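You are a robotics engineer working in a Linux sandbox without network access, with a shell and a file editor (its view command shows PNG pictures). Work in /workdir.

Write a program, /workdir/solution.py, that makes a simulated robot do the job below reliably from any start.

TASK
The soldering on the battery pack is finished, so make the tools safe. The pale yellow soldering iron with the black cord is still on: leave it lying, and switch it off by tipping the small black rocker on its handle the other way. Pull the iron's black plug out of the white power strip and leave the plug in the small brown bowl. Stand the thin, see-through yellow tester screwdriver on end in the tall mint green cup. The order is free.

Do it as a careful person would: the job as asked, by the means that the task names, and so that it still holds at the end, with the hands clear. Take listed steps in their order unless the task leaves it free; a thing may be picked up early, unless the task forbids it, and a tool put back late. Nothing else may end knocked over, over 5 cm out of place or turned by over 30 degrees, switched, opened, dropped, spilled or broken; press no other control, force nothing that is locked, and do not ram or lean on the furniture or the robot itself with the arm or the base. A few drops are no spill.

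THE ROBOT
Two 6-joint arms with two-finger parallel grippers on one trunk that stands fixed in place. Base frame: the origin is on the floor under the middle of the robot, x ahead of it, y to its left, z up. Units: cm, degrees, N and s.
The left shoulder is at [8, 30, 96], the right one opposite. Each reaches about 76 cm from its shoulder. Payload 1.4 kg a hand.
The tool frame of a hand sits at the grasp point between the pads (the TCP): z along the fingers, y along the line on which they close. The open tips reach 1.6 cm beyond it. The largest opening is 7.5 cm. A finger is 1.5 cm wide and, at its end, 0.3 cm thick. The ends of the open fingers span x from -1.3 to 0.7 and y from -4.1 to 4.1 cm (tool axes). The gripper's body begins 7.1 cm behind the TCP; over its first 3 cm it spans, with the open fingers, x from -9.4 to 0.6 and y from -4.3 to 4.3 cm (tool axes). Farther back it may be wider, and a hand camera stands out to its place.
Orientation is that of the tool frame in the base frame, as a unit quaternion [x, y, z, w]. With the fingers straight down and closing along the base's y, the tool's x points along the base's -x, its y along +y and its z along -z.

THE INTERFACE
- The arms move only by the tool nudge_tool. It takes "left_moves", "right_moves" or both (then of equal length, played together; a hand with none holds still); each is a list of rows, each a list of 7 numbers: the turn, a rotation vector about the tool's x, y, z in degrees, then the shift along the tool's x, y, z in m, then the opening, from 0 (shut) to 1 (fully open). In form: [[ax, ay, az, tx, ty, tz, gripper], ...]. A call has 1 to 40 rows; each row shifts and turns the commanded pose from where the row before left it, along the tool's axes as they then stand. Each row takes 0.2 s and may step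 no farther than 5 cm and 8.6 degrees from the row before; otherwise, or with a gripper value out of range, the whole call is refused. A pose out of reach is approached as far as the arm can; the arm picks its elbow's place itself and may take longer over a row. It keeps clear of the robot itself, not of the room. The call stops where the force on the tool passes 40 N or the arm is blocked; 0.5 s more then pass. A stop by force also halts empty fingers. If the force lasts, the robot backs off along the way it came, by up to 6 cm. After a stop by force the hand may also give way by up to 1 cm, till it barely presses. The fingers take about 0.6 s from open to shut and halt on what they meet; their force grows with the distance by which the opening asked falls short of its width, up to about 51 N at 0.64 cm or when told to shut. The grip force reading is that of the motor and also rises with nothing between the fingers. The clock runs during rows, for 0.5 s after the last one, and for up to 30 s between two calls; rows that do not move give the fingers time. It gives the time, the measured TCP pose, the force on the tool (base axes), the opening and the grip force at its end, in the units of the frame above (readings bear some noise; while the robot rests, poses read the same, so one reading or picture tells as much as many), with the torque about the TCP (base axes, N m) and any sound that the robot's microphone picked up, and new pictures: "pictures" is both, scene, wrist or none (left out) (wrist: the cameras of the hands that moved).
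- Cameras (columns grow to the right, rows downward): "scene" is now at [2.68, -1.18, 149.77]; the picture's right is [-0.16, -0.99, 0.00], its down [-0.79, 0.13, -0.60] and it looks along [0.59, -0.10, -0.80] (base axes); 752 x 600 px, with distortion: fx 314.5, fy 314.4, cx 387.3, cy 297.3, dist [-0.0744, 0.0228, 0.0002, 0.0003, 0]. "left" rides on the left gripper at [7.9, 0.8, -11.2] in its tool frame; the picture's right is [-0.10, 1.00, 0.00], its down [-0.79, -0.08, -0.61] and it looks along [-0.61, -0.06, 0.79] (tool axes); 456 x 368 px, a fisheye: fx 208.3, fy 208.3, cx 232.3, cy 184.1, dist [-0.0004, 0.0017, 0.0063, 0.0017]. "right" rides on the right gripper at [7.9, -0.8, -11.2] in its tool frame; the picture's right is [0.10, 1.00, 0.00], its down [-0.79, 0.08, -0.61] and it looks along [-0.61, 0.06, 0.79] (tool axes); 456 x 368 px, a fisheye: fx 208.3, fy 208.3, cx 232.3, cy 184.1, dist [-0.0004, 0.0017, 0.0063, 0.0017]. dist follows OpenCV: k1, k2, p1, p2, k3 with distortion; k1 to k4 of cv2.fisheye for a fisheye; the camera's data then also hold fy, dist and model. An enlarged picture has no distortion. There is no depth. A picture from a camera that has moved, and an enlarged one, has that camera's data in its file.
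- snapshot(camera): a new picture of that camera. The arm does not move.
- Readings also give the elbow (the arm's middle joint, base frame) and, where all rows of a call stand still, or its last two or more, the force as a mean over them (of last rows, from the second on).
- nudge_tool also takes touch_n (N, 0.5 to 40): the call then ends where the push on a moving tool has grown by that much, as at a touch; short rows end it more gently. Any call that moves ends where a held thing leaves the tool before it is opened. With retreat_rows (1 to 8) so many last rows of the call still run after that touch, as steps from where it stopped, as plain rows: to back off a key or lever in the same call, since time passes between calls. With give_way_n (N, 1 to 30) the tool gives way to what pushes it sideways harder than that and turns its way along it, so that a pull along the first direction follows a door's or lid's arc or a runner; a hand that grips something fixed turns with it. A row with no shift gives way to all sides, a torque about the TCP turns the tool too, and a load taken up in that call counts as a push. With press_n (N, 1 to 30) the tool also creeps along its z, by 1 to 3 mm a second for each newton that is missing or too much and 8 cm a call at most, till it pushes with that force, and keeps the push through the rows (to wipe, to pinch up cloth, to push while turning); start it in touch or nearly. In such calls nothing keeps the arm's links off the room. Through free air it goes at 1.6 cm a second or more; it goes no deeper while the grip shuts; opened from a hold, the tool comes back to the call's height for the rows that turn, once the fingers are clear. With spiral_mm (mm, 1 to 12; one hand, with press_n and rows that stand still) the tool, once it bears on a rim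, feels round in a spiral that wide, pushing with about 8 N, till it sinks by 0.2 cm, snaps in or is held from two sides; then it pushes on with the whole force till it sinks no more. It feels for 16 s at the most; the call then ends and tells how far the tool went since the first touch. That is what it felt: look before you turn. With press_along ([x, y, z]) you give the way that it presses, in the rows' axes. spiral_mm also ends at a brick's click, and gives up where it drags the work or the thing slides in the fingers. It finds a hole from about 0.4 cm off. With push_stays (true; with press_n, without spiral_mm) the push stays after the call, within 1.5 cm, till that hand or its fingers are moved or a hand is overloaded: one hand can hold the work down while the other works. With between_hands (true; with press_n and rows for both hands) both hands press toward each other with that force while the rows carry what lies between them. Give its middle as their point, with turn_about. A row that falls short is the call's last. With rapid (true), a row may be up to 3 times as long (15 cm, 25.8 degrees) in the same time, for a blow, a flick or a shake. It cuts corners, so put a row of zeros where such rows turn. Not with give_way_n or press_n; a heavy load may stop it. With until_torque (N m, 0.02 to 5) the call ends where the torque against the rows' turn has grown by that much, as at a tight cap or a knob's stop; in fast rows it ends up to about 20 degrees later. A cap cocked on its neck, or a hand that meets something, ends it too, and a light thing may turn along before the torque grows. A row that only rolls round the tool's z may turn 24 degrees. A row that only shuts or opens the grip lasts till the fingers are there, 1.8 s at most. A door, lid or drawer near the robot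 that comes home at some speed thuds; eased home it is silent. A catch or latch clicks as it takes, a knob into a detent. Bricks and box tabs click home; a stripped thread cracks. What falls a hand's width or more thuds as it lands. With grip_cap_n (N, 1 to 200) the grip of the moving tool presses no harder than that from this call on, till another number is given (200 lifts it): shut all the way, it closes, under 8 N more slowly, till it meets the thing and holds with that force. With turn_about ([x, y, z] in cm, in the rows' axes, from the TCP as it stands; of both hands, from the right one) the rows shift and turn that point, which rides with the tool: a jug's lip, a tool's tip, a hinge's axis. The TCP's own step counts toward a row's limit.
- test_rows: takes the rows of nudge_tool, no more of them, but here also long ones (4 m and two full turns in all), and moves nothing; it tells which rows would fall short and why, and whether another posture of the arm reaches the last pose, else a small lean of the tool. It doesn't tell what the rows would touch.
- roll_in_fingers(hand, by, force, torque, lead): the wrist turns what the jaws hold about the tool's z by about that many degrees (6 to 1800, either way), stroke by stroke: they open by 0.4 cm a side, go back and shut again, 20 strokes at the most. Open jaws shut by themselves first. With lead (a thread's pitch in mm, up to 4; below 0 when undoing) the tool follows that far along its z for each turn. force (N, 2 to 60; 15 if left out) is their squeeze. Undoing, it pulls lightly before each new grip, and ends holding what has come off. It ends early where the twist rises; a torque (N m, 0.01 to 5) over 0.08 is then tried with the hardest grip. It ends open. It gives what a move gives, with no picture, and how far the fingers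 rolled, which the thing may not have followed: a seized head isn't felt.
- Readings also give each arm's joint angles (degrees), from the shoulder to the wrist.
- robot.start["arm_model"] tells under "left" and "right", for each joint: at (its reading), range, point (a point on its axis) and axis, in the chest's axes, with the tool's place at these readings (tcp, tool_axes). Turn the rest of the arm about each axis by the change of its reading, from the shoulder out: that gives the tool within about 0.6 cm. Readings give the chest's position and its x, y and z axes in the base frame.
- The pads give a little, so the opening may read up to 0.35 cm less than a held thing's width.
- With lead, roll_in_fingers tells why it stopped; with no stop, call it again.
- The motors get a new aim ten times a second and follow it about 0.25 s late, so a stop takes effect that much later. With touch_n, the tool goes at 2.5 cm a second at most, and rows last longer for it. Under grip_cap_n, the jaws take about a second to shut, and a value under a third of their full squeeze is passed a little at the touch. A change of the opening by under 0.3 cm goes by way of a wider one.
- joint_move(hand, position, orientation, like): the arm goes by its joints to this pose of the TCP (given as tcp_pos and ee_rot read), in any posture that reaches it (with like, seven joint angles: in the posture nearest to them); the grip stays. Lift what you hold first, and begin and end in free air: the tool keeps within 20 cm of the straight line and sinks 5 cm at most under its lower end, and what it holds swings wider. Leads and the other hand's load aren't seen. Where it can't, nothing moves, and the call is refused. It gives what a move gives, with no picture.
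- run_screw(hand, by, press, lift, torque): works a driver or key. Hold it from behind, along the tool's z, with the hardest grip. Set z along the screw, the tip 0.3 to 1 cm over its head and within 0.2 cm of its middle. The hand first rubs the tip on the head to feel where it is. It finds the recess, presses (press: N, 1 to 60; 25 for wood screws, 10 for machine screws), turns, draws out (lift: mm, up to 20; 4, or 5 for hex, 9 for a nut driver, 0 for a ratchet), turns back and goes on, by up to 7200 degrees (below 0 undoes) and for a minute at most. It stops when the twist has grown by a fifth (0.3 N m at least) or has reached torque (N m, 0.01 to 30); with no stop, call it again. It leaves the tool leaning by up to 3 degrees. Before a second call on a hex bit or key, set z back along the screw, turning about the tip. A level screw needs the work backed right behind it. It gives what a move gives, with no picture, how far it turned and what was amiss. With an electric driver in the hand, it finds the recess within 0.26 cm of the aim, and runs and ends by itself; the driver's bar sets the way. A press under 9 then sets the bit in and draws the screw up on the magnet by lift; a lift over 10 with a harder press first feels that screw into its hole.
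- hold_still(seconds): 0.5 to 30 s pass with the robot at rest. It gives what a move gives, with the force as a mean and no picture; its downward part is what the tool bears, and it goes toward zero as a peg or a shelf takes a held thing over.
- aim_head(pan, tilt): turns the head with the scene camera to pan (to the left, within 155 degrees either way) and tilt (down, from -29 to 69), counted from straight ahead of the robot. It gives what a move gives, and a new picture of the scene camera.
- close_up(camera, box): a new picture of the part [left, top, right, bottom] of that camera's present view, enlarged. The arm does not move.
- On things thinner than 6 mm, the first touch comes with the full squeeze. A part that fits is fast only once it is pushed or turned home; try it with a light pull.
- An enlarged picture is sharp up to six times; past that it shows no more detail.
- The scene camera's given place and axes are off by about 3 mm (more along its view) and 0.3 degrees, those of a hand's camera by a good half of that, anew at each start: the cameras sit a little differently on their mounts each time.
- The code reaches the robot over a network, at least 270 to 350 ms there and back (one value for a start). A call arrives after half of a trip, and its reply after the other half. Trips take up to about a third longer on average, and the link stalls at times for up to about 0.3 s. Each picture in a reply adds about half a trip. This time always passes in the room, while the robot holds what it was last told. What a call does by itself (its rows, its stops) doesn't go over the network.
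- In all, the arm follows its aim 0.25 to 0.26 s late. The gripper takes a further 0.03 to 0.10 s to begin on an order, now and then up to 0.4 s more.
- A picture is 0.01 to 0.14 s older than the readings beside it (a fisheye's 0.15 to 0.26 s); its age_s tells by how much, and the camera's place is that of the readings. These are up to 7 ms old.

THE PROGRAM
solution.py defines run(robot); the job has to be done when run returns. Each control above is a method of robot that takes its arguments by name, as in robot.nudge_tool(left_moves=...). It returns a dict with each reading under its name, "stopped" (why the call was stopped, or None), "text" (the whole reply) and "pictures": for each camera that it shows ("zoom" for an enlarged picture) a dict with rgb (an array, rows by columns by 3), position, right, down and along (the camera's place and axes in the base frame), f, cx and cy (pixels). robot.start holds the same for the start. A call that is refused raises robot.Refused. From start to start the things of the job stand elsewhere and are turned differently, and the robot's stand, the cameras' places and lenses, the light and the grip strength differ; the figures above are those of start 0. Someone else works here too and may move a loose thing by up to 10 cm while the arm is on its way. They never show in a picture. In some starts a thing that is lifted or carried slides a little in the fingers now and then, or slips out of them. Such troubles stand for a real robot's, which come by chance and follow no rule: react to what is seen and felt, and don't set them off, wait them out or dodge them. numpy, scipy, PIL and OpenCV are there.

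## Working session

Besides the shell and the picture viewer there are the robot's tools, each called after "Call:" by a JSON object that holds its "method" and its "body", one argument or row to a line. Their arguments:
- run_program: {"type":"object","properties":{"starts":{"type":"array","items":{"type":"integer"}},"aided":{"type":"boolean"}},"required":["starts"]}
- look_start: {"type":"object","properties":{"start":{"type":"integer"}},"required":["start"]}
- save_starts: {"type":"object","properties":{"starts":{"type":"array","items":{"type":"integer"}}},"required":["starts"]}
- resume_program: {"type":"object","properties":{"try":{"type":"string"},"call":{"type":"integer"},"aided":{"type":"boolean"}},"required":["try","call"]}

Start 0 reads:
clock: 0.0
left_tcp_pos: [30.61, 29.82, 103.28]
left_ee_rot: [0.004, 1.0, -0.003, 0.001]
left_force: [0.0, -0.9, 0.2]
left_torque: [0.01, -0.04, 0.0]
left_gripper_width: 7.49
left_gripper_force: 0.0
left_joint angles: [0.3, 4.9, 0.0, 87.4, 87.6, 89.7, -0.3]
left_elbow: [10.3, 30.01, 122.29]
right_tcp_pos: [27.57, -18.74, 103.33]
right_ee_rot: [0.001, 1.0, 0.003, 0.0]
right_force: [-0.5, 0.4, -0.2]
right_torque: [0.02, -0.03, 0.03]
right_gripper_width: 7.49
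right_gripper_force: 0.0
right_joint angles: [23.2, 3.3, 0.0, 89.0, 87.5, 89.6, 23.3]
right_elbow: [9.19, -28.57, 122.39]
chest position: [0.01, -0.01, 96.0]
chest axes: [[1.0, -0.0002, 0.0], [0.0002, 1.0, 0.0], [0.0, 0.0, 1.0]]
head pan, tilt: [-9.2, 53.3]
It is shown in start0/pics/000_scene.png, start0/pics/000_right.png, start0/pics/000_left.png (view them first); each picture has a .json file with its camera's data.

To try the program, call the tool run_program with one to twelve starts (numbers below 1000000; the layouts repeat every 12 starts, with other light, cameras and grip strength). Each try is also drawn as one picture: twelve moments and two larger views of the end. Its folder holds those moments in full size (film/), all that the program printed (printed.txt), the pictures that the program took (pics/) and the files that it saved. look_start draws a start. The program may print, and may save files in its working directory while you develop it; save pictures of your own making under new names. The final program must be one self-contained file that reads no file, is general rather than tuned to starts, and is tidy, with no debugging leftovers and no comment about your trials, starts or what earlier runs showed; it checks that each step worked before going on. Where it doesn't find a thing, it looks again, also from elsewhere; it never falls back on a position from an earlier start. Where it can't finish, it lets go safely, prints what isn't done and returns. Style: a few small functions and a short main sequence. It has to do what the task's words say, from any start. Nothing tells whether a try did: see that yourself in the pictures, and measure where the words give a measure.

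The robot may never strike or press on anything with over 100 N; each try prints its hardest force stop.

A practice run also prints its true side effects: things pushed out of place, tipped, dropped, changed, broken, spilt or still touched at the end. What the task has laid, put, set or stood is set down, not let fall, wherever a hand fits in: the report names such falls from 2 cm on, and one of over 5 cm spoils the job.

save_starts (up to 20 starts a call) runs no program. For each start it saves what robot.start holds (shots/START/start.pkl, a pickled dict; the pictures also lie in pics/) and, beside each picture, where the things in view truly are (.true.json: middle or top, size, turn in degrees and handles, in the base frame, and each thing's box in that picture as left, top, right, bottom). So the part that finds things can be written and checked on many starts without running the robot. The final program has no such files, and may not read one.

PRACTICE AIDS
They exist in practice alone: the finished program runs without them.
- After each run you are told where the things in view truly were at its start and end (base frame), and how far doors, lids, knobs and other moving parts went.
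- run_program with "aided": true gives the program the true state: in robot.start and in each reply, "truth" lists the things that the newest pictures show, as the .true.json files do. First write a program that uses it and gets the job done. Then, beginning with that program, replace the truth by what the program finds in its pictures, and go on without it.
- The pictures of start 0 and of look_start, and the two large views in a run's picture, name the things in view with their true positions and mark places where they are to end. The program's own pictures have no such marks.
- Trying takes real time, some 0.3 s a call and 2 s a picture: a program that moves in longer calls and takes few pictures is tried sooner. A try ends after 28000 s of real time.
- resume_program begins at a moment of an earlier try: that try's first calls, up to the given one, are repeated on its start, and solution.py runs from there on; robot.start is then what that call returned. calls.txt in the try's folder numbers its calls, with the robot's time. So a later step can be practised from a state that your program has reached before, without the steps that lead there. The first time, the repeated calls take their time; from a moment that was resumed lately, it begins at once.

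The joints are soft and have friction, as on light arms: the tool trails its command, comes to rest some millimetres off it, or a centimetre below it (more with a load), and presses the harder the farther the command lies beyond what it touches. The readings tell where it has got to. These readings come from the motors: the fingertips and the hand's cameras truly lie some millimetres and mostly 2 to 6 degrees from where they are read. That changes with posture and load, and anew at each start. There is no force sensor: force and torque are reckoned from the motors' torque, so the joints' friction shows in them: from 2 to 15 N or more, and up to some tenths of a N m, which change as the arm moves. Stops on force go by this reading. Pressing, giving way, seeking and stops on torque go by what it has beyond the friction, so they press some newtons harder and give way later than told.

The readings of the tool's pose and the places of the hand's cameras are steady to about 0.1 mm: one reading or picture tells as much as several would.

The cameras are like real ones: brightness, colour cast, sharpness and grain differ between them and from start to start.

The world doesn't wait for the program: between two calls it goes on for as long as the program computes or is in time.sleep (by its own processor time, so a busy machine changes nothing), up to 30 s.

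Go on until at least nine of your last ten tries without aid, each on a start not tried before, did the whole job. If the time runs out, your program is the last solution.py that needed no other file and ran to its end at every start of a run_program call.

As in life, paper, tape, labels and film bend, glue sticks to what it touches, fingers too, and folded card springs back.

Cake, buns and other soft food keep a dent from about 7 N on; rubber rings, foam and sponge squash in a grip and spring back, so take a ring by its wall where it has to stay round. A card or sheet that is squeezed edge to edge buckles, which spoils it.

```bash
cd /workdir; ls -laR . | head -50; cat start0/pics/*.json; nproc; python3 -V; pip list 2>/dev/null
```

```text
.:
total 16
drwxr-xr-x  4 agent agent 4096 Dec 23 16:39 .
drwxr-xr-x 22 root  root  4096 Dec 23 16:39 ..
drwxr-xr-x  2 agent agent 4096 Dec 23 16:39 pics
drwxr-xr-x  3 agent agent 4096 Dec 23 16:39 start0

./pics:
total 8
drwxr-xr-x 2 agent agent 4096 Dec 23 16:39 .
drwxr-xr-x 4 agent agent 4096 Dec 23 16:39 ..

./start0:
total 12
drwxr-xr-x 3 agent agent 4096 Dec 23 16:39 .
drwxr-xr-x 4 agent agent 4096 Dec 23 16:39 ..
drwxr-xr-x 2 agent agent 4096 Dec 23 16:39 pics

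./start0/pics:
total 1128
drwxr-xr-x 2 agent agent   4096 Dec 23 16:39 .
drwxr-xr-x 3 agent agent   4096 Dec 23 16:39 ..
-rw-r--r-- 1 agent agent    273 Jan  1  1970 000_left.json
-rw-r--r-- 1 agent agent 251386 Jan  1  1970 000_left.png
-rw-r--r-- 1 agent agent    272 Jan  1  1970 000_right.json
-rw-r--r-- 1 agent agent 242542 Jan  1  1970 000_right.png
-rw-r--r-- 1 agent agent    272 Jan  1  1970 000_scene.json
-rw-r--r-- 1 agent agent 630828 Jan  1  1970 000_scene.png
{"position": [22.68, 30.73, 114.49], "right": [0.1078, 0.9941, -0.005], "down": [0.7857, -0.0821, 0.6131], "along": [0.6091, -0.0701, -0.7899], "f": 208.3, "cx": 232.3, "cy": 184.1, "fy": 208.3, "dist": [-0.0004, 0.0017, 0.0063, 0.0017], "model": "fisheye", "age_s": 0.237}{"position": [19.64, -19.59, 114.54], "right": [-0.0962, 0.9953, 0.008], "down": [0.7876, 0.0712, 0.6122], "along": [0.6087, 0.0651, -0.7907], "f": 208.3, "cx": 232.3, "cy": 184.1, "fy": 208.3, "dist": [-0.0004, 0.0017, 0.0063, 0.0017], "model": "fisheye", "age_s": 0.223}{"position": [2.68, -1.18, 149.77], "right": [-0.1607, -0.987, 0.0], "down": [-0.7917, 0.1289, -0.5972], "along": [0.5894, -0.096, -0.8021], "f": 314.5, "cx": 387.3, "cy": 297.3, "fy": 314.4, "dist": [-0.0744, 0.0228, 0.0002, 0.0003, 0], "model": "radial", "age_s": 0.037}2
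Python 3.13.15
```

View /workdir/start0/pics/000_scene.png

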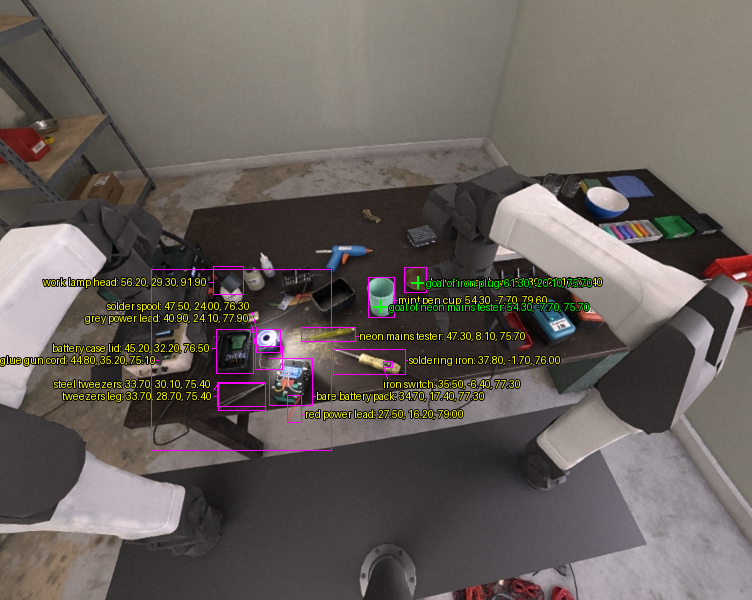

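View /workdir/start0/pics/000_right.png

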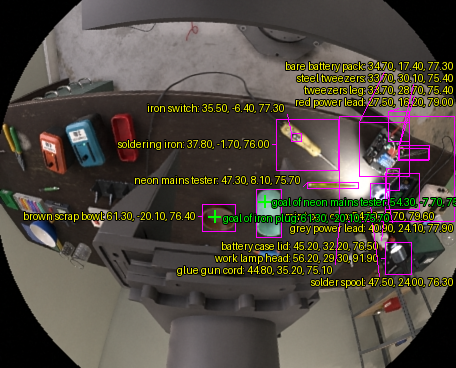

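View /workdir/start0/pics/000_left.png

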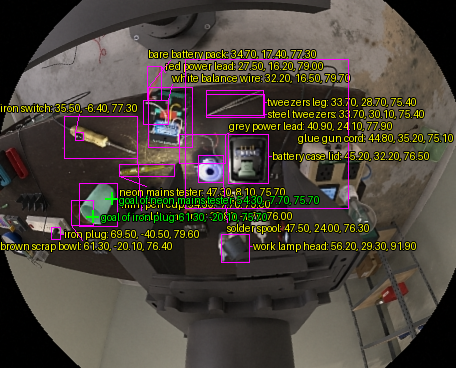

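Call:
{"method": "save_starts", "body": {
  "starts": [0,1,2,3,4,5,6,7,8,9,10,11]
}}

```text
shots/0: start.pkl, pics/000_scene.true.json, pics/000_right.true.json, pics/000_left.true.json
shots/1: start.pkl, pics/000_scene.true.json, pics/000_right.true.json, pics/000_left.true.json
shots/2: start.pkl, pics/000_scene.true.json, pics/000_right.true.json, pics/000_left.true.json
shots/3: start.pkl, pics/000_scene.true.json, pics/000_right.true.json, pics/000_left.true.json
shots/4: start.pkl, pics/000_scene.true.json, pics/000_right.true.json, pics/000_left.true.json
shots/5: start.pkl, pics/000_scene.true.json, pics/000_right.true.json, pics/000_left.true.json
shots/6: start.pkl, pics/000_scene.true.json, pics/000_right.true.json, pics/000_left.true.json
shots/7: start.pkl, pics/000_scene.true.json, pics/000_right.true.json, pics/000_left.true.json
shots/8: start.pkl, pics/000_scene.true.json, pics/000_right.true.json, pics/000_left.true.json
shots/9: start.pkl, pics/000_scene.true.json, pics/000_right.true.json, pics/000_left.true.json
shots/10: start.pkl, pics/000_scene.true.json, pics/000_right.true.json, pics/000_left.true.json
shots/11: start.pkl, pics/000_scene.true.json, pics/000_right.true.json, pics/000_left.true.json
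```

```bash
cd /workdir; ls -R shots/0; cat shots/0/pics/*.true.json; python3 -c "
import pickle
d=pickle.load(open('shots/0/start.pkl','rb'))
for k,v in d.items():
    if k!='pictures': print(k,':',v)
for k,v in d['pictures'].items(): print(k,{a:(b if a!='rgb' else b.shape) for a,b in v.items()})
"; python3 -c "
import cv2,scipy,numpy,PIL;print(cv2.__version__,scipy.__version__,numpy.__version__)"
```

```text
shots/0:
pics
start.pkl

shots/0/pics:
000_left.json
000_left.png
000_left.true.json
000_right.json
000_right.png
000_right.true.json
000_scene.json
000_scene.png
000_scene.true.json
{"time_s": 0.0, "things": [{"name": "iron switch", "centre": [35.5, -6.4, 77.3], "handles": [[35.5, -6.3, 77.6]], "moves": "turns", "axis": [-0.88, 0.47, 0.0], "pivot": [35.4, -6.4, 77.1], "now": 12.0, "shut_open": [-12.0, 12.0], "box": [75, 132, 83, 140]}, {"name": "iron plug", "centre": [69.5, -40.5, 79.6], "size": [2.3, 1.6, 5.7], "yaw": -90.0, "tilt": 0, "foot_top_z": [76.7, 82.4], "box": [51, 227, 60, 239]}, {"name": "brown scrap bowl", "centre": [61.3, -20.1, 76.4], "size": [9.0, 9.0, 2.7], "yaw": 178.0, "tilt": 0, "foot_top_z": [75.0, 77.7], "box": [71, 200, 93, 225]}, {"name": "neon mains tester", "centre": [47.3, 8.1, 75.7], "size": [14.8, 1.5, 1.3], "yaw": -85.0, "tilt": 0, "foot_top_z": [75.0, 76.3], "box": [119, 164, 174, 176]}, {"name": "mint pen cup", "centre": [54.3, -7.7, 79.6], "size": [7.3, 7.3, 9.2], "yaw": 177.0, "tilt": 0, "foot_top_z": [75.0, 84.2], "box": [79, 183, 117, 226]}, {"name": "white balance wire", "centre": [32.2, 16.5, 79.7], "corners": [[34.8, 17.3, 79.5], [34.4, 17.4, 79.5], [30.4, 14.4, 79.8], [30.4, 14.4, 79.8]], "top_z": 79.8, "box": [143, 100, 168, 124]}, {"name": "grey power lead", "centre": [40.9, 24.1, 77.9], "corners": [[46.3, 27.2, 76.1],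 [46.3, 27.2, 76.1], [37.8, 21.4, 79.1], [39.0, 19.2, 79.2]], "top_z": 79.3, "box": [179, 134, 225, 163]}, {"name": "red power lead", "centre": [27.5, 16.2, 79.0], "corners": [[29.9, 15.7, 79.2], [24.4, 17.6, 78.4], [24.4, 17.6, 78.4], [29.5, 14.8, 79.4]], "top_z": 79.4, "box": [147, 66, 161, 100]}, {"name": "work lamp head", "centre": [56.2, 29.3, 91.9], "handles": [[56.1, 29.2, 91.7]], "moves": "turns", "axis": [-0.79, 0.61, 0.0], "pivot": [58.0, 31.6, 94.8], "now": -0.0, "shut_open": [-35.0, 35.0], "box": [221, 234, 249, 262]}, {"name": "tweezers leg", "centre": [33.7, 28.7, 75.4], "moves": "turns", "axis": [0.0, 0.0, -1.0], "pivot": [34.9, 26.1, 75.4], "now": -0.0, "shut_open": [0.0, 5.0], "box": [206, 90, 263, 115]}, {"name": "steel tweezers", "centre": [33.7, 30.1, 75.4], "size": [11.8, 0.5, 0.8], "yaw": -69.0, "tilt": 0, "foot_top_z": [75.0, 75.8], "box": [206, 94, 264, 117]}, {"name": "bare battery pack", "centre": [34.7, 17.4, 77.3], "size": [6.8, 9.6, 4.7], "yaw": -106.0, "tilt": 0, "foot_top_z": [75.0, 79.7], "box": [148, 87, 192, 147]}, {"name": "battery case lid", "centre": [45.2, 32.2, 76.5], "size": [7.7, 11.0, 3.0], "yaw": 88.0, "tilt": 180, "foot_top_z": [75.0, 78.0], "box": [228, 134, 268, 183]}, {"name": "glue gun cord", "centre": [44.8, 35.2, 75.1], "corners": [[70.1, 6.3, 76.3], [26.4, 52.2, 70.4], [26.0, 51.2, 69.5], [70.1, 6.3, 76.3]], "top_z": 78.4, "box": [185, 59, 348, 208]}, {"name": "soldering iron", "centre": [37.8, -1.7, 76.0], "size": [19.8, 2.4, 2.0], "yaw": -118.0, "tilt": 5, "foot_top_z": [74.9, 77.1], "box": [64, 116, 137, 158]}, {"name": "solder spool", "centre": [47.5, 24.0, 76.3], "size": [5.5, 5.5, 2.7], "yaw": -90.0, "tilt": 0, "foot_top_z": [75.0, 77.7], "box": [198, 155, 223, 182]}]}{"time_s": 0.0, "things": [{"name": "iron switch",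 "centre": [35.5, -6.4, 77.3], "handles": [[35.5, -6.3, 77.6]], "moves": "turns", "axis": [-0.88, 0.47, 0.0], "pivot": [35.4, -6.4, 77.1], "now": 12.0, "shut_open": [-12.0, 12.0], "box": [291, 133, 301, 141]}, {"name": "iron plug", "centre": [69.5, -40.5, 79.6], "size": [2.3, 1.6, 5.7], "yaw": -90.0, "tilt": 0, "foot_top_z": [76.7, 82.4]}, {"name": "brown scrap bowl", "centre": [61.3, -20.1, 76.4], "size": [9.0, 9.0, 2.7], "yaw": 178.0, "tilt": 0, "foot_top_z": [75.0, 77.7], "box": [202, 204, 235, 231]}, {"name": "neon mains tester", "centre": [47.3, 8.1, 75.7], "size": [14.8, 1.5, 1.3], "yaw": -85.0, "tilt": 0, "foot_top_z": [75.0, 76.3], "box": [307, 182, 358, 188]}, {"name": "mint pen cup", "centre": [54.3, -7.7, 79.6], "size": [7.3, 7.3, 9.2], "yaw": 177.0, "tilt": 0, "foot_top_z": [75.0, 84.2], "box": [256, 189, 281, 237]}, {"name": "white balance wire", "centre": [32.2, 16.5, 79.7], "corners": [[34.8, 17.3, 79.5], [34.4, 17.4, 79.5], [30.4, 14.4, 79.8], [30.4, 14.4, 79.8]], "top_z": 79.8}, {"name": "grey power lead", "centre": [40.9, 24.1, 77.9], "corners": [[46.3, 27.2, 76.1], [46.3, 27.2, 76.1], [37.8, 21.4, 79.1], [39.0, 19.2, 79.2]], "top_z": 79.3, "box": [386, 168, 399, 190]}, {"name": "red power lead", "centre": [27.5, 16.2, 79.0], "corners": [[29.9, 15.7, 79.2], [24.4, 17.6, 78.4], [24.4, 17.6, 78.4], [29.5, 14.8, 79.4]], "top_z": 79.4, "box": [388, 111, 409, 141]}, {"name": "work lamp head", "centre": [56.2, 29.3, 91.9], "handles": [[56.1, 29.2, 91.7]], "moves": "turns", "axis": [-0.79, 0.61, 0.0], "pivot": [58.0, 31.6, 94.8], "now": -0.0, "shut_open": [-35.0, 35.0], "box": [385, 242, 411, 274]}, {"name": "tweezers leg", "centre": [33.7, 28.7, 75.4], "moves": "turns", "axis": [0.0, 0.0, -1.0], "pivot": [34.9, 26.1, 75.4], "now": -0.0, "shut_open": [0.0, 5.0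], "box": [399, 145, 429, 159]}, {"name": "steel tweezers", "centre": [33.7, 30.1, 75.4], "size": [11.8, 0.5, 0.8], "yaw": -69.0, "tilt": 0, "foot_top_z": [75.0, 75.8], "box": [398, 148, 428, 160]}, {"name": "bare battery pack", "centre": [34.7, 17.4, 77.3], "size": [6.8, 9.6, 4.7], "yaw": -106.0, "tilt": 0, "foot_top_z": [75.0, 79.7], "box": [359, 122, 409, 176]}, {"name": "battery case lid", "centre": [45.2, 32.2, 76.5], "size": [7.7, 11.0, 3.0], "yaw": 88.0, "tilt": 180, "foot_top_z": [75.0, 78.0], "box": [385, 173, 419, 209]}, {"name": "glue gun cord", "centre": [44.8, 35.2, 75.1], "corners": [[70.1, 6.3, 76.3], [26.4, 52.2, 70.4], [26.0, 51.2, 69.5], [70.1, 6.3, 76.3]], "top_z": 78.4, "box": [339, 116, 454, 221]}, {"name": "soldering iron", "centre": [37.8, -1.7, 76.0], "size": [19.8, 2.4, 2.0], "yaw": -118.0, "tilt": 5, "foot_top_z": [74.9, 77.1], "box": [276, 119, 338, 170]}, {"name": "solder spool", "centre": [47.5, 24.0, 76.3], "size": [5.5, 5.5, 2.7], "yaw": -90.0, "tilt": 0, "foot_top_z": [75.0, 77.7], "box": [370, 183, 389, 204]}]}{"time_s": 0.0, "things": [{"name": "iron switch", "centre": [35.5, -6.4, 77.3], "handles": [[35.5, -6.3, 77.6]], "moves": "turns", "axis": [-0.88, 0.47, 0.0], "pivot": [35.4, -6.4, 77.1], "now": 12.0, "shut_open": [-12.0, 12.0], "box": [383, 361, 392, 367]}, {"name": "iron plug", "centre": [69.5, -40.5, 79.6], "size": [2.3, 1.6, 5.7], "yaw": -90.0, "tilt": 0, "foot_top_z": [76.7, 82.4]}, {"name": "brown scrap bowl", "centre": [61.3, -20.1, 76.4], "size": [9.0, 9.0, 2.7], "yaw": 178.0, "tilt": 0, "foot_top_z": [75.0, 77.7], "box": [404, 267, 426, 292]}, {"name": "neon mains tester", "centre": [47.3, 8.1, 75.7], "size": [14.8, 1.5, 1.3], "yaw": -85.0, "tilt": 0, "foot_top_z": [75.0, 76.3], "box": [301, 327, 355, 341]}, {"name": "mint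 pen cup", "centre": [54.3, -7.7, 79.6], "size": [7.3, 7.3, 9.2], "yaw": 177.0, "tilt": 0, "foot_top_z": [75.0, 84.2], "box": [368, 277, 394, 317]}, {"name": "white balance wire", "centre": [32.2, 16.5, 79.7], "corners": [[34.8, 17.3, 79.5], [34.4, 17.4, 79.5], [30.4, 14.4, 79.8], [30.4, 14.4, 79.8]], "top_z": 79.8}, {"name": "grey power lead", "centre": [40.9, 24.1, 77.9], "corners": [[46.3, 27.2, 76.1], [46.3, 27.2, 76.1], [37.8, 21.4, 79.1], [39.0, 19.2, 79.2]], "top_z": 79.3, "box": [255, 346, 282, 369]}, {"name": "red power lead", "centre": [27.5, 16.2, 79.0], "corners": [[29.9, 15.7, 79.2], [24.4, 17.6, 78.4], [24.4, 17.6, 78.4], [29.5, 14.8, 79.4]], "top_z": 79.4, "box": [287, 395, 301, 422]}, {"name": "work lamp head", "centre": [56.2, 29.3, 91.9], "handles": [[56.1, 29.2, 91.7]], "moves": "turns", "axis": [-0.79, 0.61, 0.0], "pivot": [58.0, 31.6, 94.8], "now": -0.0, "shut_open": [-35.0, 35.0], "box": [213, 266, 243, 294]}, {"name": "tweezers leg", "centre": [33.7, 28.7, 75.4], "moves": "turns", "axis": [0.0, 0.0, -1.0], "pivot": [34.9, 26.1, 75.4], "now": -0.0, "shut_open": [0.0, 5.0], "box": [218, 383, 265, 410]}, {"name": "steel tweezers", "centre": [33.7, 30.1, 75.4], "size": [11.8, 0.5, 0.8], "yaw": -69.0, "tilt": 0, "foot_top_z": [75.0, 75.8], "box": [217, 382, 265, 406]}, {"name": "bare battery pack", "centre": [34.7, 17.4, 77.3], "size": [6.8, 9.6, 4.7], "yaw": -106.0, "tilt": 0, "foot_top_z": [75.0, 79.7], "box": [269, 358, 312, 405]}, {"name": "battery case lid", "centre": [45.2, 32.2, 76.5], "size": [7.7, 11.0, 3.0], "yaw": 88.0, "tilt": 180, "foot_top_z": [75.0, 78.0], "box": [216, 329, 253, 373]}, {"name": "glue gun cord", "centre": [44.8, 35.2, 75.1], "corners": [[70.1, 6.3, 76.3], [26.4, 52.2, 70.4], [26.0, 51.2, 69.5], [70.1, 6.3, 76.3]], "top_z":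 78.4, "box": [151, 269, 331, 450]}, {"name": "soldering iron", "centre": [37.8, -1.7, 76.0], "size": [19.8, 2.4, 2.0], "yaw": -118.0, "tilt": 5, "foot_top_z": [74.9, 77.1], "box": [333, 349, 405, 374]}, {"name": "solder spool", "centre": [47.5, 24.0, 76.3], "size": [5.5, 5.5, 2.7], "yaw": -90.0, "tilt": 0, "foot_top_z": [75.0, 77.7], "box": [256, 329, 280, 352]}]}stopped : None
text : clock: 0.0
left_tcp_pos: [30.61, 29.82, 103.28]
left_ee_rot: [0.004, 1.0, -0.003, 0.001]
left_force: [0.0, -0.9, 0.2]
left_torque: [0.01, -0.04, 0.0]
left_gripper_width: 7.49
left_gripper_force: 0.0
left_joint angles: [0.3, 4.9, 0.0, 87.4, 87.6, 89.7, -0.3]
left_elbow: [10.3, 30.01, 122.29]
right_tcp_pos: [27.57, -18.74, 103.33]
right_ee_rot: [0.001, 1.0, 0.003, 0.0]
right_force: [-0.5, 0.4, -0.2]
right_torque: [0.02, -0.03, 0.03]
right_gripper_width: 7.49
right_gripper_force: 0.0
right_joint angles: [23.2, 3.3, 0.0, 89.0, 87.5, 89.6, 23.3]
right_elbow: [9.19, -28.57, 122.39]
chest position: [0.01, -0.01, 96.0]
chest axes: [[1.0, -0.0002, 0.0], [0.0002, 1.0, 0.0], [0.0, 0.0, 1.0]]
head pan, tilt: [-9.2, 53.3]
clock : 0.0
left_tcp_pos : [30.61, 29.82, 103.28]
left_ee_rot : [0.004, 1.0, -0.003, 0.001]
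left_force : [0.0, -0.9, 0.2]
left_torque : [0.01, -0.04, 0.0]
left_gripper_width : 7.49
left_gripper_force : 0.0
left_joint angles : [0.3, 4.9, 0.0, 87.4, 87.6, 89.7, -0.3]
left_elbow : [10.3, 30.01, 122.29]
right_tcp_pos : [27.57, -18.74, 103.33]
right_ee_rot : [0.001, 1.0, 0.003, 0.0]
right_force : [-0.5, 0.4, -0.2]
right_torque : [0.02, -0.03, 0.03]
right_gripper_width : 7.49
right_gripper_force : 0.0
right_joint angles : [23.2, 3.3, 0.0, 89.0, 87.5, 89.6, 23.3]
right_elbow : [9.19, -28.57, 122.39]
chest position : [0.01, -0.01, 96.0]
chest axes : [[1.0, -0.0002, 0.0], [0.0002, 1.0, 0.0], [0.0, 0.0, 1.0]]
head pan, tilt : [-9.2, 53.3]
arm_model : {'left': {'at': [0.27, 4.88, 0.0, 87.45, 87.61, 89.65, -0.27], 'range': [[-148.0, 173.0], [-88.0, 118.0], [0.0, 0.0], [2.0, 175.0], [-88.0, 88.0], [2.0, 178.0], [-118.0, 118.0]], 'point': [[6.0, 30.0, -4.09], [8.0, 29.99, 0.0], [8.0, 29.99, 0.0], [10.24, 29.98, 26.3], [34.97, 29.86, 31.31], [38.93, 29.84, 23.91], [34.98, 29.84, 20.38]], 'axis': [[0.0, 0.0, -1.0], [0.0047, 1.0, 0.0], [0.0, 0.0, 0.0], [0.0047, 1.0, 0.0], [0.0047, 1.0, 0.0], [1.0, -0.0047, 0.0011], [-0.001, 0.0061, 1.0]], 'slides': [False, False, False, False, False, False, False], 'tcp': [30.59, 29.8, 7.27], 'tool_axes': [[-1.0, 0.0094, -0.0011], [0.0094, 0.9999, -0.0061], [0.001, -0.0061, -1.0]]}, 'right': {'at': [23.22, 3.33, 0.0, 89.0, 87.53, 89.62, 23.27], 'range': [[-148.0, 173.0], [-88.0, 118.0], [0.0, 0.0], [2.0, 175.0], [-88.0, 88.0], [2.0, 178.0], [-118.0, 118.0]], 'point': [[6.0, -30.0, -4.09], [7.84, -29.21, 0.0], [7.84, -29.21, 0.0], [9.25, -28.6, 26.36], [31.97, -18.86, 31.36], [35.61, -17.29, 23.97], [31.98, -18.82, 20.43]], 'axis': [[0.0, 0.0, 1.0], [-0.3943, 0.919, 0.0], [0.0, 0.0, 0.0], [-0.3943, 0.919, 0.0], [-0.3943, 0.919, 0.0], [-0.919, -0.3943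, -0.0025], [-0.0003, 0.0071, -1.0]], 'slides': [False, False, False, False, False, False, False], 'tcp': [27.58, -18.73, 7.33], 'tool_axes': [[-1.0, 0.0007, 0.0003], [0.0007, 1.0, 0.0071], [-0.0003, 0.0071, -1.0]]}}
scene {'position': array([  2.68,  -1.18, 149.77]), 'right': array([-0.1607, -0.987 ,  0.    ]), 'down': array([-0.7917,  0.1289, -0.5972]), 'along': array([ 0.5894, -0.096 , -0.8021]), 'f': 314.5, 'cx': 387.3, 'cy': 297.3, 'fy': 314.4, 'dist': array([-0.0744,  0.0228,  0.0002,  0.0003,  0.    ]), 'model': 'radial', 'age_s': 0.037, 'rgb': (600, 752, 3)}
right {'position': array([ 19.64, -19.59, 114.54]), 'right': array([-0.0962,  0.9953,  0.008 ]), 'down': array([0.7876, 0.0712, 0.6122]), 'along': array([ 0.6087,  0.0651, -0.7907]), 'f': 208.3, 'cx': 232.3, 'cy': 184.1, 'fy': 208.3, 'dist': array([-0.0004,  0.0017,  0.0063,  0.0017]), 'model': 'fisheye', 'age_s': 0.223, 'rgb': (368, 456, 3)}
left {'position': array([ 22.68,  30.73, 114.49]), 'right': array([ 0.1078,  0.9941, -0.005 ]), 'down': array([ 0.7857, -0.0821,  0.6131]), 'along': array([ 0.6091, -0.0701, -0.7899]), 'f': 208.3, 'cx': 232.3, 'cy': 184.1, 'fy': 208.3, 'dist': array([-0.0004,  0.0017,  0.0063,  0.0017]), 'model': 'fisheye', 'age_s': 0.237, 'rgb': (368, 456, 3)}
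4.12.0 1.16.1 2.3.5
```

```bash
cd /workdir; cat > t.py <<'E'
import json,glob,pickle,numpy as np,cv2
for s in range(12):
    T={}
    for c in ['scene','left','right']:
        for t in json.load(open(f'shots/{s}/pics/000_{c}.true.json'))['things']:
            T.setdefault(t['name'],t)
    d=pickle.load(open(f'shots/{s}/start.pkl','rb'))
    print('==',s,d['left_tcp_pos'],d['right_tcp_pos'],d['head pan, tilt'],d['chest position'],d['pictures']['scene']['position'])
    for n,t in T.items():
        if any(k in n for k in ['iron','bowl','tester','cup','strip','plug','lamp']):
            print('  ',{k:v for k,v in t.items() if k!='box'})
    print('   others',[n for n in T if not any(k in n for k in ['iron','bowl','tester','cup','strip','plug','lamp'])])
ims=[cv2.imread(f'shots/{s}/pics/000_scene.png') for s in range(12)]
for k in range(3):
    cv2.imwrite(f'pics/m{k}.png',np.vstack([np.hstack(ims[4*k:4*k+2]),np.hstack(ims[4*k+2:4*k+4])]))
E
python3 t.py
```

```text
== 0 [30.61, 29.82, 103.28] [27.57, -18.74, 103.33] [-9.2, 53.3] [0.01, -0.01, 96.0] [  2.68  -1.18 149.77]
   {'name': 'iron switch', 'centre': [35.5, -6.4, 77.3], 'handles': [[35.5, -6.3, 77.6]], 'moves': 'turns', 'axis': [-0.88, 0.47, 0.0], 'pivot': [35.4, -6.4, 77.1], 'now': 12.0, 'shut_open': [-12.0, 12.0]}
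   {'name': 'iron plug', 'centre': [69.5, -40.5, 79.6], 'size': [2.3, 1.6, 5.7], 'yaw': -90.0, 'tilt': 0, 'foot_top_z': [76.7, 82.4]}
   {'name': 'brown scrap bowl', 'centre': [61.3, -20.1, 76.4], 'size': [9.0, 9.0, 2.7], 'yaw': 178.0, 'tilt': 0, 'foot_top_z': [75.0, 77.7]}
   {'name': 'neon mains tester', 'centre': [47.3, 8.1, 75.7], 'size': [14.8, 1.5, 1.3], 'yaw': -85.0, 'tilt': 0, 'foot_top_z': [75.0, 76.3]}
   {'name': 'mint pen cup', 'centre': [54.3, -7.7, 79.6], 'size': [7.3, 7.3, 9.2], 'yaw': 177.0, 'tilt': 0, 'foot_top_z': [75.0, 84.2]}
   {'name': 'work lamp head', 'centre': [56.2, 29.3, 91.9], 'handles': [[56.1, 29.2, 91.7]], 'moves': 'turns', 'axis': [-0.79, 0.61, 0.0], 'pivot': [58.0, 31.6, 94.8], 'now': -0.0, 'shut_open': [-35.0, 35.0]}
   {'name': 'soldering iron', 'centre': [37.8, -1.7, 76.0], 'size': [19.8, 2.4, 2.0], 'yaw': -118.0, 'tilt': 5, 'foot_top_z': [74.9, 77.1]}
   others ['white balance wire', 'grey power lead', 'red power lead', 'tweezers leg', 'steel tweezers', 'bare battery pack', 'battery case lid', 'glue gun cord', 'solder spool']
== 1 [30.54, 29.78, 103.32] [27.96, -27.75, 103.33] [1.4, 48.8] [0.02, 0.0, 96.0] [  3.21   0.18 150.38]
   {'name': 'iron switch', 'centre': [30.5, -6.4, 77.3], 'handles': [[30.5, -6.3, 77.6]], 'moves': 'turns', 'axis': [-0.88, 0.47, 0.0], 'pivot': [30.4, -6.4, 77.1], 'now': 12.0, 'shut_open': [-12.0, 12.0]}
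   {'name': 'iron plug', 'centre': [64.5, -40.5, 79.6], 'size': [2.3, 1.6, 5.7], 'yaw': -90.0, 'tilt': 0, 'foot_top_z': [76.7, 82.4]}
   {'name': 'brown scrap bowl', 'centre': [57.7, -29.6, 76.4], 'size': [9.0, 9.0, 2.7], 'yaw': -137.0, 'tilt': 0, 'foot_top_z': [75.0, 77.7]}
   {'name': 'neon mains tester', 'centre': [41.3, 9.4, 75.7], 'size': [14.8, 1.5, 1.3], 'yaw': -81.0, 'tilt': 0, 'foot_top_z': [75.0, 76.3]}
   {'name': 'mint pen cup', 'centre': [46.7, -10.6, 79.6], 'size': [7.3, 7.3, 9.2], 'yaw': 135.0, 'tilt': 0, 'foot_top_z': [75.0, 84.2]}
   {'name': 'work lamp head', 'centre': [51.2, 29.3, 91.9], 'handles': [[51.1, 29.2, 91.7]], 'moves': 'turns', 'axis': [-0.79, 0.61, 0.0], 'pivot': [53.0, 31.6, 94.8], 'now': -0.0, 'shut_open': [-35.0, 35.0]}
   others ['grey power lead', 'white balance wire', 'steel tweezers', 'tweezers leg', 'red power lead', 'bare battery pack', 'battery case lid', 'solder spool', 'glue gun cord', 'direct socket']
== 2 [30.55, 30.0, 103.15] [31.55, -23.65, 103.22] [2.2, 46.9] [-0.02, 0.0, 96.0] [  3.37   0.31 150.64]
   {'name': 'iron switch', 'centre': [35.5, -6.4, 77.3], 'handles': [[35.5, -6.3, 77.6]], 'moves': 'turns', 'axis': [-0.88, 0.47, 0.0], 'pivot': [35.4, -6.4, 77.1], 'now': 12.0, 'shut_open': [-12.0, 12.0]}
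   {'name': 'iron plug', 'centre': [69.5, -40.5, 79.6], 'size': [2.3, 1.6, 5.7], 'yaw': -90.0, 'tilt': 0, 'foot_top_z': [76.7, 82.4]}
   {'name': 'brown scrap bowl', 'centre': [55.2, -32.5, 76.4], 'size': [9.0, 9.0, 2.7], 'yaw': 74.0, 'tilt': 0, 'foot_top_z': [75.0, 77.7]}
   {'name': 'neon mains tester', 'centre': [46.3, 9.4, 75.7], 'size': [14.8, 1.5, 1.3], 'yaw': -81.0, 'tilt': 0, 'foot_top_z': [75.0, 76.3]}
   {'name': 'mint pen cup', 'centre': [55.0, -11.6, 79.6], 'size': [7.3, 7.3, 9.2], 'yaw': 162.0, 'tilt': 0, 'foot_top_z': [75.0, 84.2]}
   {'name': 'work lamp head', 'centre': [56.2, 29.3, 91.9], 'handles': [[56.1, 29.2, 91.7]], 'moves': 'turns', 'axis': [-0.79, 0.61, 0.0], 'pivot': [58.0, 31.6, 94.8], 'now': -0.0, 'shut_open': [-35.0, 35.0]}
   others ['white balance wire', 'grey power lead', 'red power lead', 'tweezers leg', 'steel tweezers', 'bare battery pack', 'battery case lid', 'glue gun cord', 'solder spool', 'grey spare knob']
== 3 [31.05, 29.78, 103.29] [28.78, -26.8, 103.28] [-9.5, 50.6] [0.0, -0.01, 96.01] [  2.94  -1.26 150.14]
   {'name': 'iron switch', 'centre': [35.5, -6.4, 77.3], 'handles': [[35.5, -6.3, 77.6]], 'moves': 'turns', 'axis': [-0.88, 0.47, 0.0], 'pivot': [35.4, -6.4, 77.1], 'now': 12.0, 'shut_open': [-12.0, 12.0]}
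   {'name': 'iron plug', 'centre': [69.5, -40.5, 79.6], 'size': [2.3, 1.6, 5.7], 'yaw': -90.0, 'tilt': 0, 'foot_top_z': [76.7, 82.4]}
   {'name': 'brown scrap bowl', 'centre': [69.2, -29.9, 76.4], 'size': [9.0, 9.0, 2.7], 'yaw': -33.0, 'tilt': 0, 'foot_top_z': [75.0, 77.7]}
   {'name': 'neon mains tester', 'centre': [46.3, 9.4, 75.7], 'size': [14.8, 1.5, 1.3], 'yaw': -81.0, 'tilt': 0, 'foot_top_z': [75.0, 76.3]}
   {'name': 'mint pen cup', 'centre': [54.5, -17.6, 79.6], 'size': [7.3, 7.3, 9.2], 'yaw': -63.0, 'tilt': 0, 'foot_top_z': [75.0, 84.2]}
   {'name': 'work lamp head', 'centre': [56.2, 29.3, 91.9], 'handles': [[56.1, 29.2, 91.7]], 'moves': 'turns', 'axis': [-0.79, 0.61, 0.0], 'pivot': [58.0, 31.6, 94.8], 'now': -0.0, 'shut_open': [-35.0, 35.0]}
   others ['yellow balance wire', 'white balance wire', 'grey power lead', 'tweezers leg', 'red power lead', 'steel tweezers', 'bare battery pack', 'solder wire', 'pink wire offcut', 'battery case lid']
== 4 [30.65, 29.84, 103.23] [31.57, -23.69, 103.23] [0.8, 52.0] [0.01, -0.01, 95.99] [2.9100e+00 1.1000e-01 1.4994e+02]
   {'name': 'iron switch', 'centre': [35.5, -1.4, 77.3], 'handles': [[35.5, -1.3, 77.6]], 'moves': 'turns', 'axis': [-0.88, 0.47, 0.0], 'pivot': [35.4, -1.4, 77.1], 'now': 12.0, 'shut_open': [-12.0, 12.0]}
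   {'name': 'iron plug', 'centre': [69.5, -35.5, 79.6], 'size': [2.3, 1.6, 5.7], 'yaw': -90.0, 'tilt': 0, 'foot_top_z': [76.7, 82.4]}
   {'name': 'brown scrap bowl', 'centre': [67.6, -21.4, 76.4], 'size': [9.0, 9.0, 2.7], 'yaw': 12.0, 'tilt': 0, 'foot_top_z': [75.0, 77.7]}
   {'name': 'neon mains tester', 'centre': [46.3, 14.4, 75.7], 'size': [14.8, 1.5, 1.3], 'yaw': -81.0, 'tilt': 0, 'foot_top_z': [75.0, 76.3]}
   {'name': 'mint pen cup', 'centre': [56.2, -2.5, 79.6], 'size': [7.3, 7.3, 9.2], 'yaw': 158.0, 'tilt': 0, 'foot_top_z': [75.0, 84.2]}
   {'name': 'work lamp head', 'centre': [56.2, 34.3, 91.9], 'handles': [[56.1, 34.2, 91.7]], 'moves': 'turns', 'axis': [-0.79, 0.61, 0.0], 'pivot': [58.0, 36.6, 94.8], 'now': -0.0, 'shut_open': [-35.0, 35.0]}
   others ['yellow balance wire', 'white balance wire', 'red power lead', 'grey power lead', 'bare battery pack', 'tweezers leg', 'steel tweezers', 'solder wire', 'pink wire offcut', 'solder spool']
== 5 [30.62, 30.01, 103.33] [26.85, -19.66, 103.32] [4.9, 58.3] [0.01, -0.01, 96.01] [  2.23   0.59 149.16]
   {'name': 'iron switch', 'centre': [35.5, -6.4, 77.3], 'handles': [[35.5, -6.3, 77.6]], 'moves': 'turns', 'axis': [-0.88, 0.47, 0.0], 'pivot': [35.4, -6.4, 77.1], 'now': 12.0, 'shut_open': [-12.0, 12.0]}
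   {'name': 'iron plug', 'centre': [69.5, -40.5, 79.6], 'size': [2.3, 1.6, 5.7], 'yaw': -90.0, 'tilt': 0, 'foot_top_z': [76.7, 82.4]}
   {'name': 'brown scrap bowl', 'centre': [56.8, -24.0, 76.4], 'size': [9.0, 9.0, 2.7], 'yaw': -58.0, 'tilt': 0, 'foot_top_z': [75.0, 77.7]}
   {'name': 'neon mains tester', 'centre': [46.3, 9.4, 75.7], 'size': [14.8, 1.5, 1.3], 'yaw': -81.0, 'tilt': 0, 'foot_top_z': [75.0, 76.3]}
   {'name': 'mint pen cup', 'centre': [59.8, -11.5, 79.6], 'size': [7.3, 7.3, 9.2], 'yaw': 122.0, 'tilt': 0, 'foot_top_z': [75.0, 84.2]}
   {'name': 'work lamp head', 'centre': [56.2, 29.4, 91.9], 'handles': [[56.1, 29.2, 91.7]], 'moves': 'turns', 'axis': [-0.79, 0.61, 0.0], 'pivot': [58.0, 31.7, 94.8], 'now': -0.0, 'shut_open': [-35.0, 35.0]}
   {'name': 'soldering iron', 'centre': [37.8, -1.7, 76.0], 'size': [19.8, 2.4, 2.0], 'yaw': -118.0, 'tilt': 5, 'foot_top_z': [74.9, 77.1]}
   others ['white balance wire', 'grey power lead', 'red power lead', 'tweezers leg', 'steel tweezers', 'bare battery pack', 'battery case lid', 'glue gun cord', 'solder spool']
== 6 [30.31, 29.83, 103.36] [29.02, -26.74, 103.29] [-0.3, 46.0] [0.01, -0.0, 96.01] [ 3.4400e+00 -5.0000e-02  1.5076e+02]
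   {'name': 'iron switch', 'centre': [40.5, -11.4, 77.3], 'handles': [[40.5, -11.3, 77.6]], 'moves': 'turns', 'axis': [-0.88, 0.47, 0.0], 'pivot': [40.4, -11.4, 77.1], 'now': 12.0, 'shut_open': [-12.0, 12.0]}
   {'name': 'iron plug', 'centre': [74.5, -45.5, 79.6], 'size': [2.3, 1.6, 5.7], 'yaw': -90.0, 'tilt': 0, 'foot_top_z': [76.7, 82.4]}
   {'name': 'brown scrap bowl', 'centre': [74.0, -36.5, 76.4], 'size': [9.0, 9.0, 2.7], 'yaw': 86.0, 'tilt': 0, 'foot_top_z': [75.0, 77.7]}
   {'name': 'neon mains tester', 'centre': [53.3, 5.5, 75.7], 'size': [14.8, 1.5, 1.3], 'yaw': -84.0, 'tilt': 0, 'foot_top_z': [75.0, 76.3]}
   {'name': 'mint pen cup', 'centre': [61.6, -22.5, 79.6], 'size': [7.3, 7.3, 9.2], 'yaw': 85.0, 'tilt': 0, 'foot_top_z': [75.0, 84.2]}
   {'name': 'work lamp head', 'centre': [61.2, 24.3, 91.9], 'handles': [[61.1, 24.2, 91.7]], 'moves': 'turns', 'axis': [-0.79, 0.61, 0.0], 'pivot': [63.0, 26.6, 94.8], 'now': -0.0, 'shut_open': [-35.0, 35.0]}
   others ['tweezers leg', 'steel tweezers', 'red power lead', 'grey power lead', 'bare battery pack', 'grey spare knob', 'direct socket', 'black spare knob', 'battery case lid', 'glue gun cord']
== 7 [30.55, 29.75, 103.32] [27.93, -27.81, 103.34] [-27.5, 42.5] [-0.0, 0.01, 96.0] [  2.78  -3.84 151.27]
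   {'name': 'iron switch', 'centre': [40.5, -11.4, 77.3], 'handles': [[40.5, -11.3, 77.6]], 'moves': 'turns', 'axis': [-0.88, 0.47, 0.0], 'pivot': [40.4, -11.4, 77.1], 'now': 12.0, 'shut_open': [-12.0, 12.0]}
   {'name': 'iron plug', 'centre': [74.5, -45.5, 79.6], 'size': [2.3, 1.6, 5.7], 'yaw': -90.0, 'tilt': 0, 'foot_top_z': [76.7, 82.4]}
   {'name': 'brown scrap bowl', 'centre': [63.7, -31.9, 76.4], 'size': [9.0, 9.0, 2.7], 'yaw': -37.0, 'tilt': 0, 'foot_top_z': [75.0, 77.7]}
   {'name': 'neon mains tester', 'centre': [51.3, 4.4, 75.7], 'size': [14.8, 1.5, 1.3], 'yaw': -81.0, 'tilt': 0, 'foot_top_z': [75.0, 76.3]}
   {'name': 'mint pen cup', 'centre': [59.7, -11.4, 79.6], 'size': [7.3, 7.3, 9.2], 'yaw': 86.0, 'tilt': 0, 'foot_top_z': [75.0, 84.2]}
   {'name': 'work lamp head', 'centre': [61.2, 24.4, 91.9], 'handles': [[61.1, 24.2, 91.7]], 'moves': 'turns', 'axis': [-0.79, 0.61, 0.0], 'pivot': [63.0, 26.7, 94.8], 'now': -0.0, 'shut_open': [-35.0, 35.0]}
   others ['yellow balance wire', 'tweezers leg', 'steel tweezers', 'white balance wire', 'red power lead', 'grey power lead', 'bare battery pack', 'direct socket', 'black spare knob', 'battery case lid']
== 8 [30.54, 29.79, 103.27] [28.7, -26.98, 103.3] [-3.3, 53.1] [0.03, -0.0, 96.0] [  2.79  -0.42 149.81]
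   {'name': 'iron switch', 'centre': [30.5, -6.4, 77.3], 'handles': [[30.5, -6.3, 77.6]], 'moves': 'turns', 'axis': [-0.88, 0.47, 0.0], 'pivot': [30.4, -6.4, 77.1], 'now': 12.0, 'shut_open': [-12.0, 12.0]}
   {'name': 'iron plug', 'centre': [64.5, -40.5, 79.6], 'size': [2.3, 1.6, 5.7], 'yaw': -90.0, 'tilt': 0, 'foot_top_z': [76.7, 82.4]}
   {'name': 'brown scrap bowl', 'centre': [59.2, -27.6, 76.4], 'size': [9.0, 9.0, 2.7], 'yaw': -4.0, 'tilt': 0, 'foot_top_z': [75.0, 77.7]}
   {'name': 'neon mains tester', 'centre': [41.3, 9.4, 75.7], 'size': [14.8, 1.5, 1.3], 'yaw': -81.0, 'tilt': 0, 'foot_top_z': [75.0, 76.3]}
   {'name': 'mint pen cup', 'centre': [54.0, -15.7, 79.6], 'size': [7.3, 7.3, 9.2], 'yaw': -93.0, 'tilt': 0, 'foot_top_z': [75.0, 84.2]}
   {'name': 'work lamp head', 'centre': [51.2, 29.3, 91.9], 'handles': [[51.1, 29.2, 91.7]], 'moves': 'turns', 'axis': [-0.79, 0.61, 0.0], 'pivot': [53.0, 31.6, 94.8], 'now': -0.0, 'shut_open': [-35.0, 35.0]}
   others ['yellow balance wire', 'grey power lead', 'white balance wire', 'steel tweezers', 'tweezers leg', 'solder wire', 'red power lead', 'bare battery pack', 'battery case lid', 'pink wire offcut']
== 9 [30.59, 29.83, 103.19] [31.61, -23.67, 103.24] [-15.2, 50.6] [0.0, 0.01, 96.0] [  2.78  -2.   150.14]
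   {'name': 'iron switch', 'centre': [40.5, -6.4, 77.3], 'handles': [[40.5, -6.3, 77.6]], 'moves': 'turns', 'axis': [-0.88, 0.47, 0.0], 'pivot': [40.4, -6.4, 77.1], 'now': 12.0, 'shut_open': [-12.0, 12.0]}
   {'name': 'iron plug', 'centre': [74.5, -40.5, 79.6], 'size': [2.3, 1.6, 5.7], 'yaw': -90.0, 'tilt': 0, 'foot_top_z': [76.7, 82.4]}
   {'name': 'brown scrap bowl', 'centre': [58.7, -32.1, 76.4], 'size': [9.0, 9.0, 2.7], 'yaw': 178.0, 'tilt': 0, 'foot_top_z': [75.0, 77.7]}
   {'name': 'neon mains tester', 'centre': [51.3, 9.4, 75.7], 'size': [14.8, 1.5, 1.3], 'yaw': -81.0, 'tilt': 0, 'foot_top_z': [75.0, 76.3]}
   {'name': 'mint pen cup', 'centre': [63.6, -7.8, 79.6], 'size': [7.3, 7.3, 9.2], 'yaw': -137.0, 'tilt': 0, 'foot_top_z': [75.0, 84.2]}
   {'name': 'work lamp head', 'centre': [61.2, 29.3, 91.9], 'handles': [[61.1, 29.2, 91.7]], 'moves': 'turns', 'axis': [-0.79, 0.61, 0.0], 'pivot': [63.0, 31.6, 94.8], 'now': -0.0, 'shut_open': [-35.0, 35.0]}
   {'name': 'soldering iron', 'centre': [42.8, -1.7, 76.0], 'size': [19.8, 2.4, 2.0], 'yaw': -118.0, 'tilt': 5, 'foot_top_z': [74.9, 77.1]}
   others ['red power lead', 'tweezers leg', 'steel tweezers', 'grey power lead', 'bare battery pack', 'solder wire', 'battery case lid', 'glue gun cord', 'solder spool']
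== 10 [30.32, 29.74, 103.25] [29.82, -25.65, 103.3] [-9.9, 51.3] [0.01, -0.01, 96.01] [  2.86  -1.31 150.04]
   {'name': 'iron switch', 'centre': [35.5, -6.4, 77.3], 'handles': [[35.5, -6.3, 77.6]], 'moves': 'turns', 'axis': [-0.88, 0.47, 0.0], 'pivot': [35.4, -6.4, 77.1], 'now': 12.0, 'shut_open': [-12.0, 12.0]}
   {'name': 'iron plug', 'centre': [69.5, -40.5, 79.6], 'size': [2.3, 1.6, 5.7], 'yaw': -90.0, 'tilt': 0, 'foot_top_z': [76.7, 82.4]}
   {'name': 'brown scrap bowl', 'centre': [64.9, -31.5, 76.4], 'size': [9.0, 9.0, 2.7], 'yaw': -159.0, 'tilt': 0, 'foot_top_z': [75.0, 77.7]}
   {'name': 'neon mains tester', 'centre': [47.8, 6.8, 75.7], 'size': [14.8, 1.5, 1.3], 'yaw': -99.0, 'tilt': 0, 'foot_top_z': [75.0, 76.3]}
   {'name': 'mint pen cup', 'centre': [57.1, -7.8, 79.6], 'size': [7.3, 7.3, 9.2], 'yaw': -88.0, 'tilt': 0, 'foot_top_z': [75.0, 84.2]}
   {'name': 'work lamp head', 'centre': [56.2, 29.3, 91.9], 'handles': [[56.1, 29.2, 91.7]], 'moves': 'turns', 'axis': [-0.79, 0.61, 0.0], 'pivot': [58.0, 31.6, 94.8], 'now': -0.0, 'shut_open': [-35.0, 35.0]}
   others ['yellow balance wire', 'white balance wire', 'red power lead', 'grey power lead', 'tweezers leg', 'steel tweezers', 'bare battery pack', 'solder wire', 'pink wire offcut', 'battery case lid']
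== 11 [30.61, 29.99, 103.33] [24.26, -12.3, 103.35] [0.3, 58.2] [-0.01, -0.01, 96.0] [2.2700e+00 3.0000e-02 1.4917e+02]
   {'name': 'iron switch', 'centre': [35.5, -1.4, 77.3], 'handles': [[35.5, -1.3, 77.6]], 'moves': 'turns', 'axis': [-0.88, 0.47, 0.0], 'pivot': [35.4, -1.4, 77.1], 'now': 12.0, 'shut_open': [-12.0, 12.0]}
   {'name': 'iron plug', 'centre': [69.5, -35.5, 79.6], 'size': [2.3, 1.6, 5.7], 'yaw': -90.0, 'tilt': 0, 'foot_top_z': [76.7, 82.4]}
   {'name': 'brown scrap bowl', 'centre': [55.4, -17.9, 76.4], 'size': [9.0, 9.0, 2.7], 'yaw': -161.0, 'tilt': 0, 'foot_top_z': [75.0, 77.7]}
   {'name': 'neon mains tester', 'centre': [47.6, 14.3, 75.7], 'size': [14.8, 1.5, 1.3], 'yaw': -89.0, 'tilt': 0, 'foot_top_z': [75.0, 76.3]}
   {'name': 'mint pen cup', 'centre': [62.0, -2.2, 79.6], 'size': [7.3, 7.3, 9.2], 'yaw': -2.0, 'tilt': 0, 'foot_top_z': [75.0, 84.2]}
   {'name': 'work lamp head', 'centre': [56.2, 34.4, 91.9], 'handles': [[56.1, 34.2, 91.7]], 'moves': 'turns', 'axis': [-0.79, 0.61, 0.0], 'pivot': [58.0, 36.7, 94.8], 'now': -0.0, 'shut_open': [-35.0, 35.0]}
   others ['white balance wire', 'red power lead', 'grey power lead', 'bare battery pack', 'tweezers leg', 'steel tweezers', 'solder wire', 'pink wire offcut', 'solder spool', 'battery case lid']
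```

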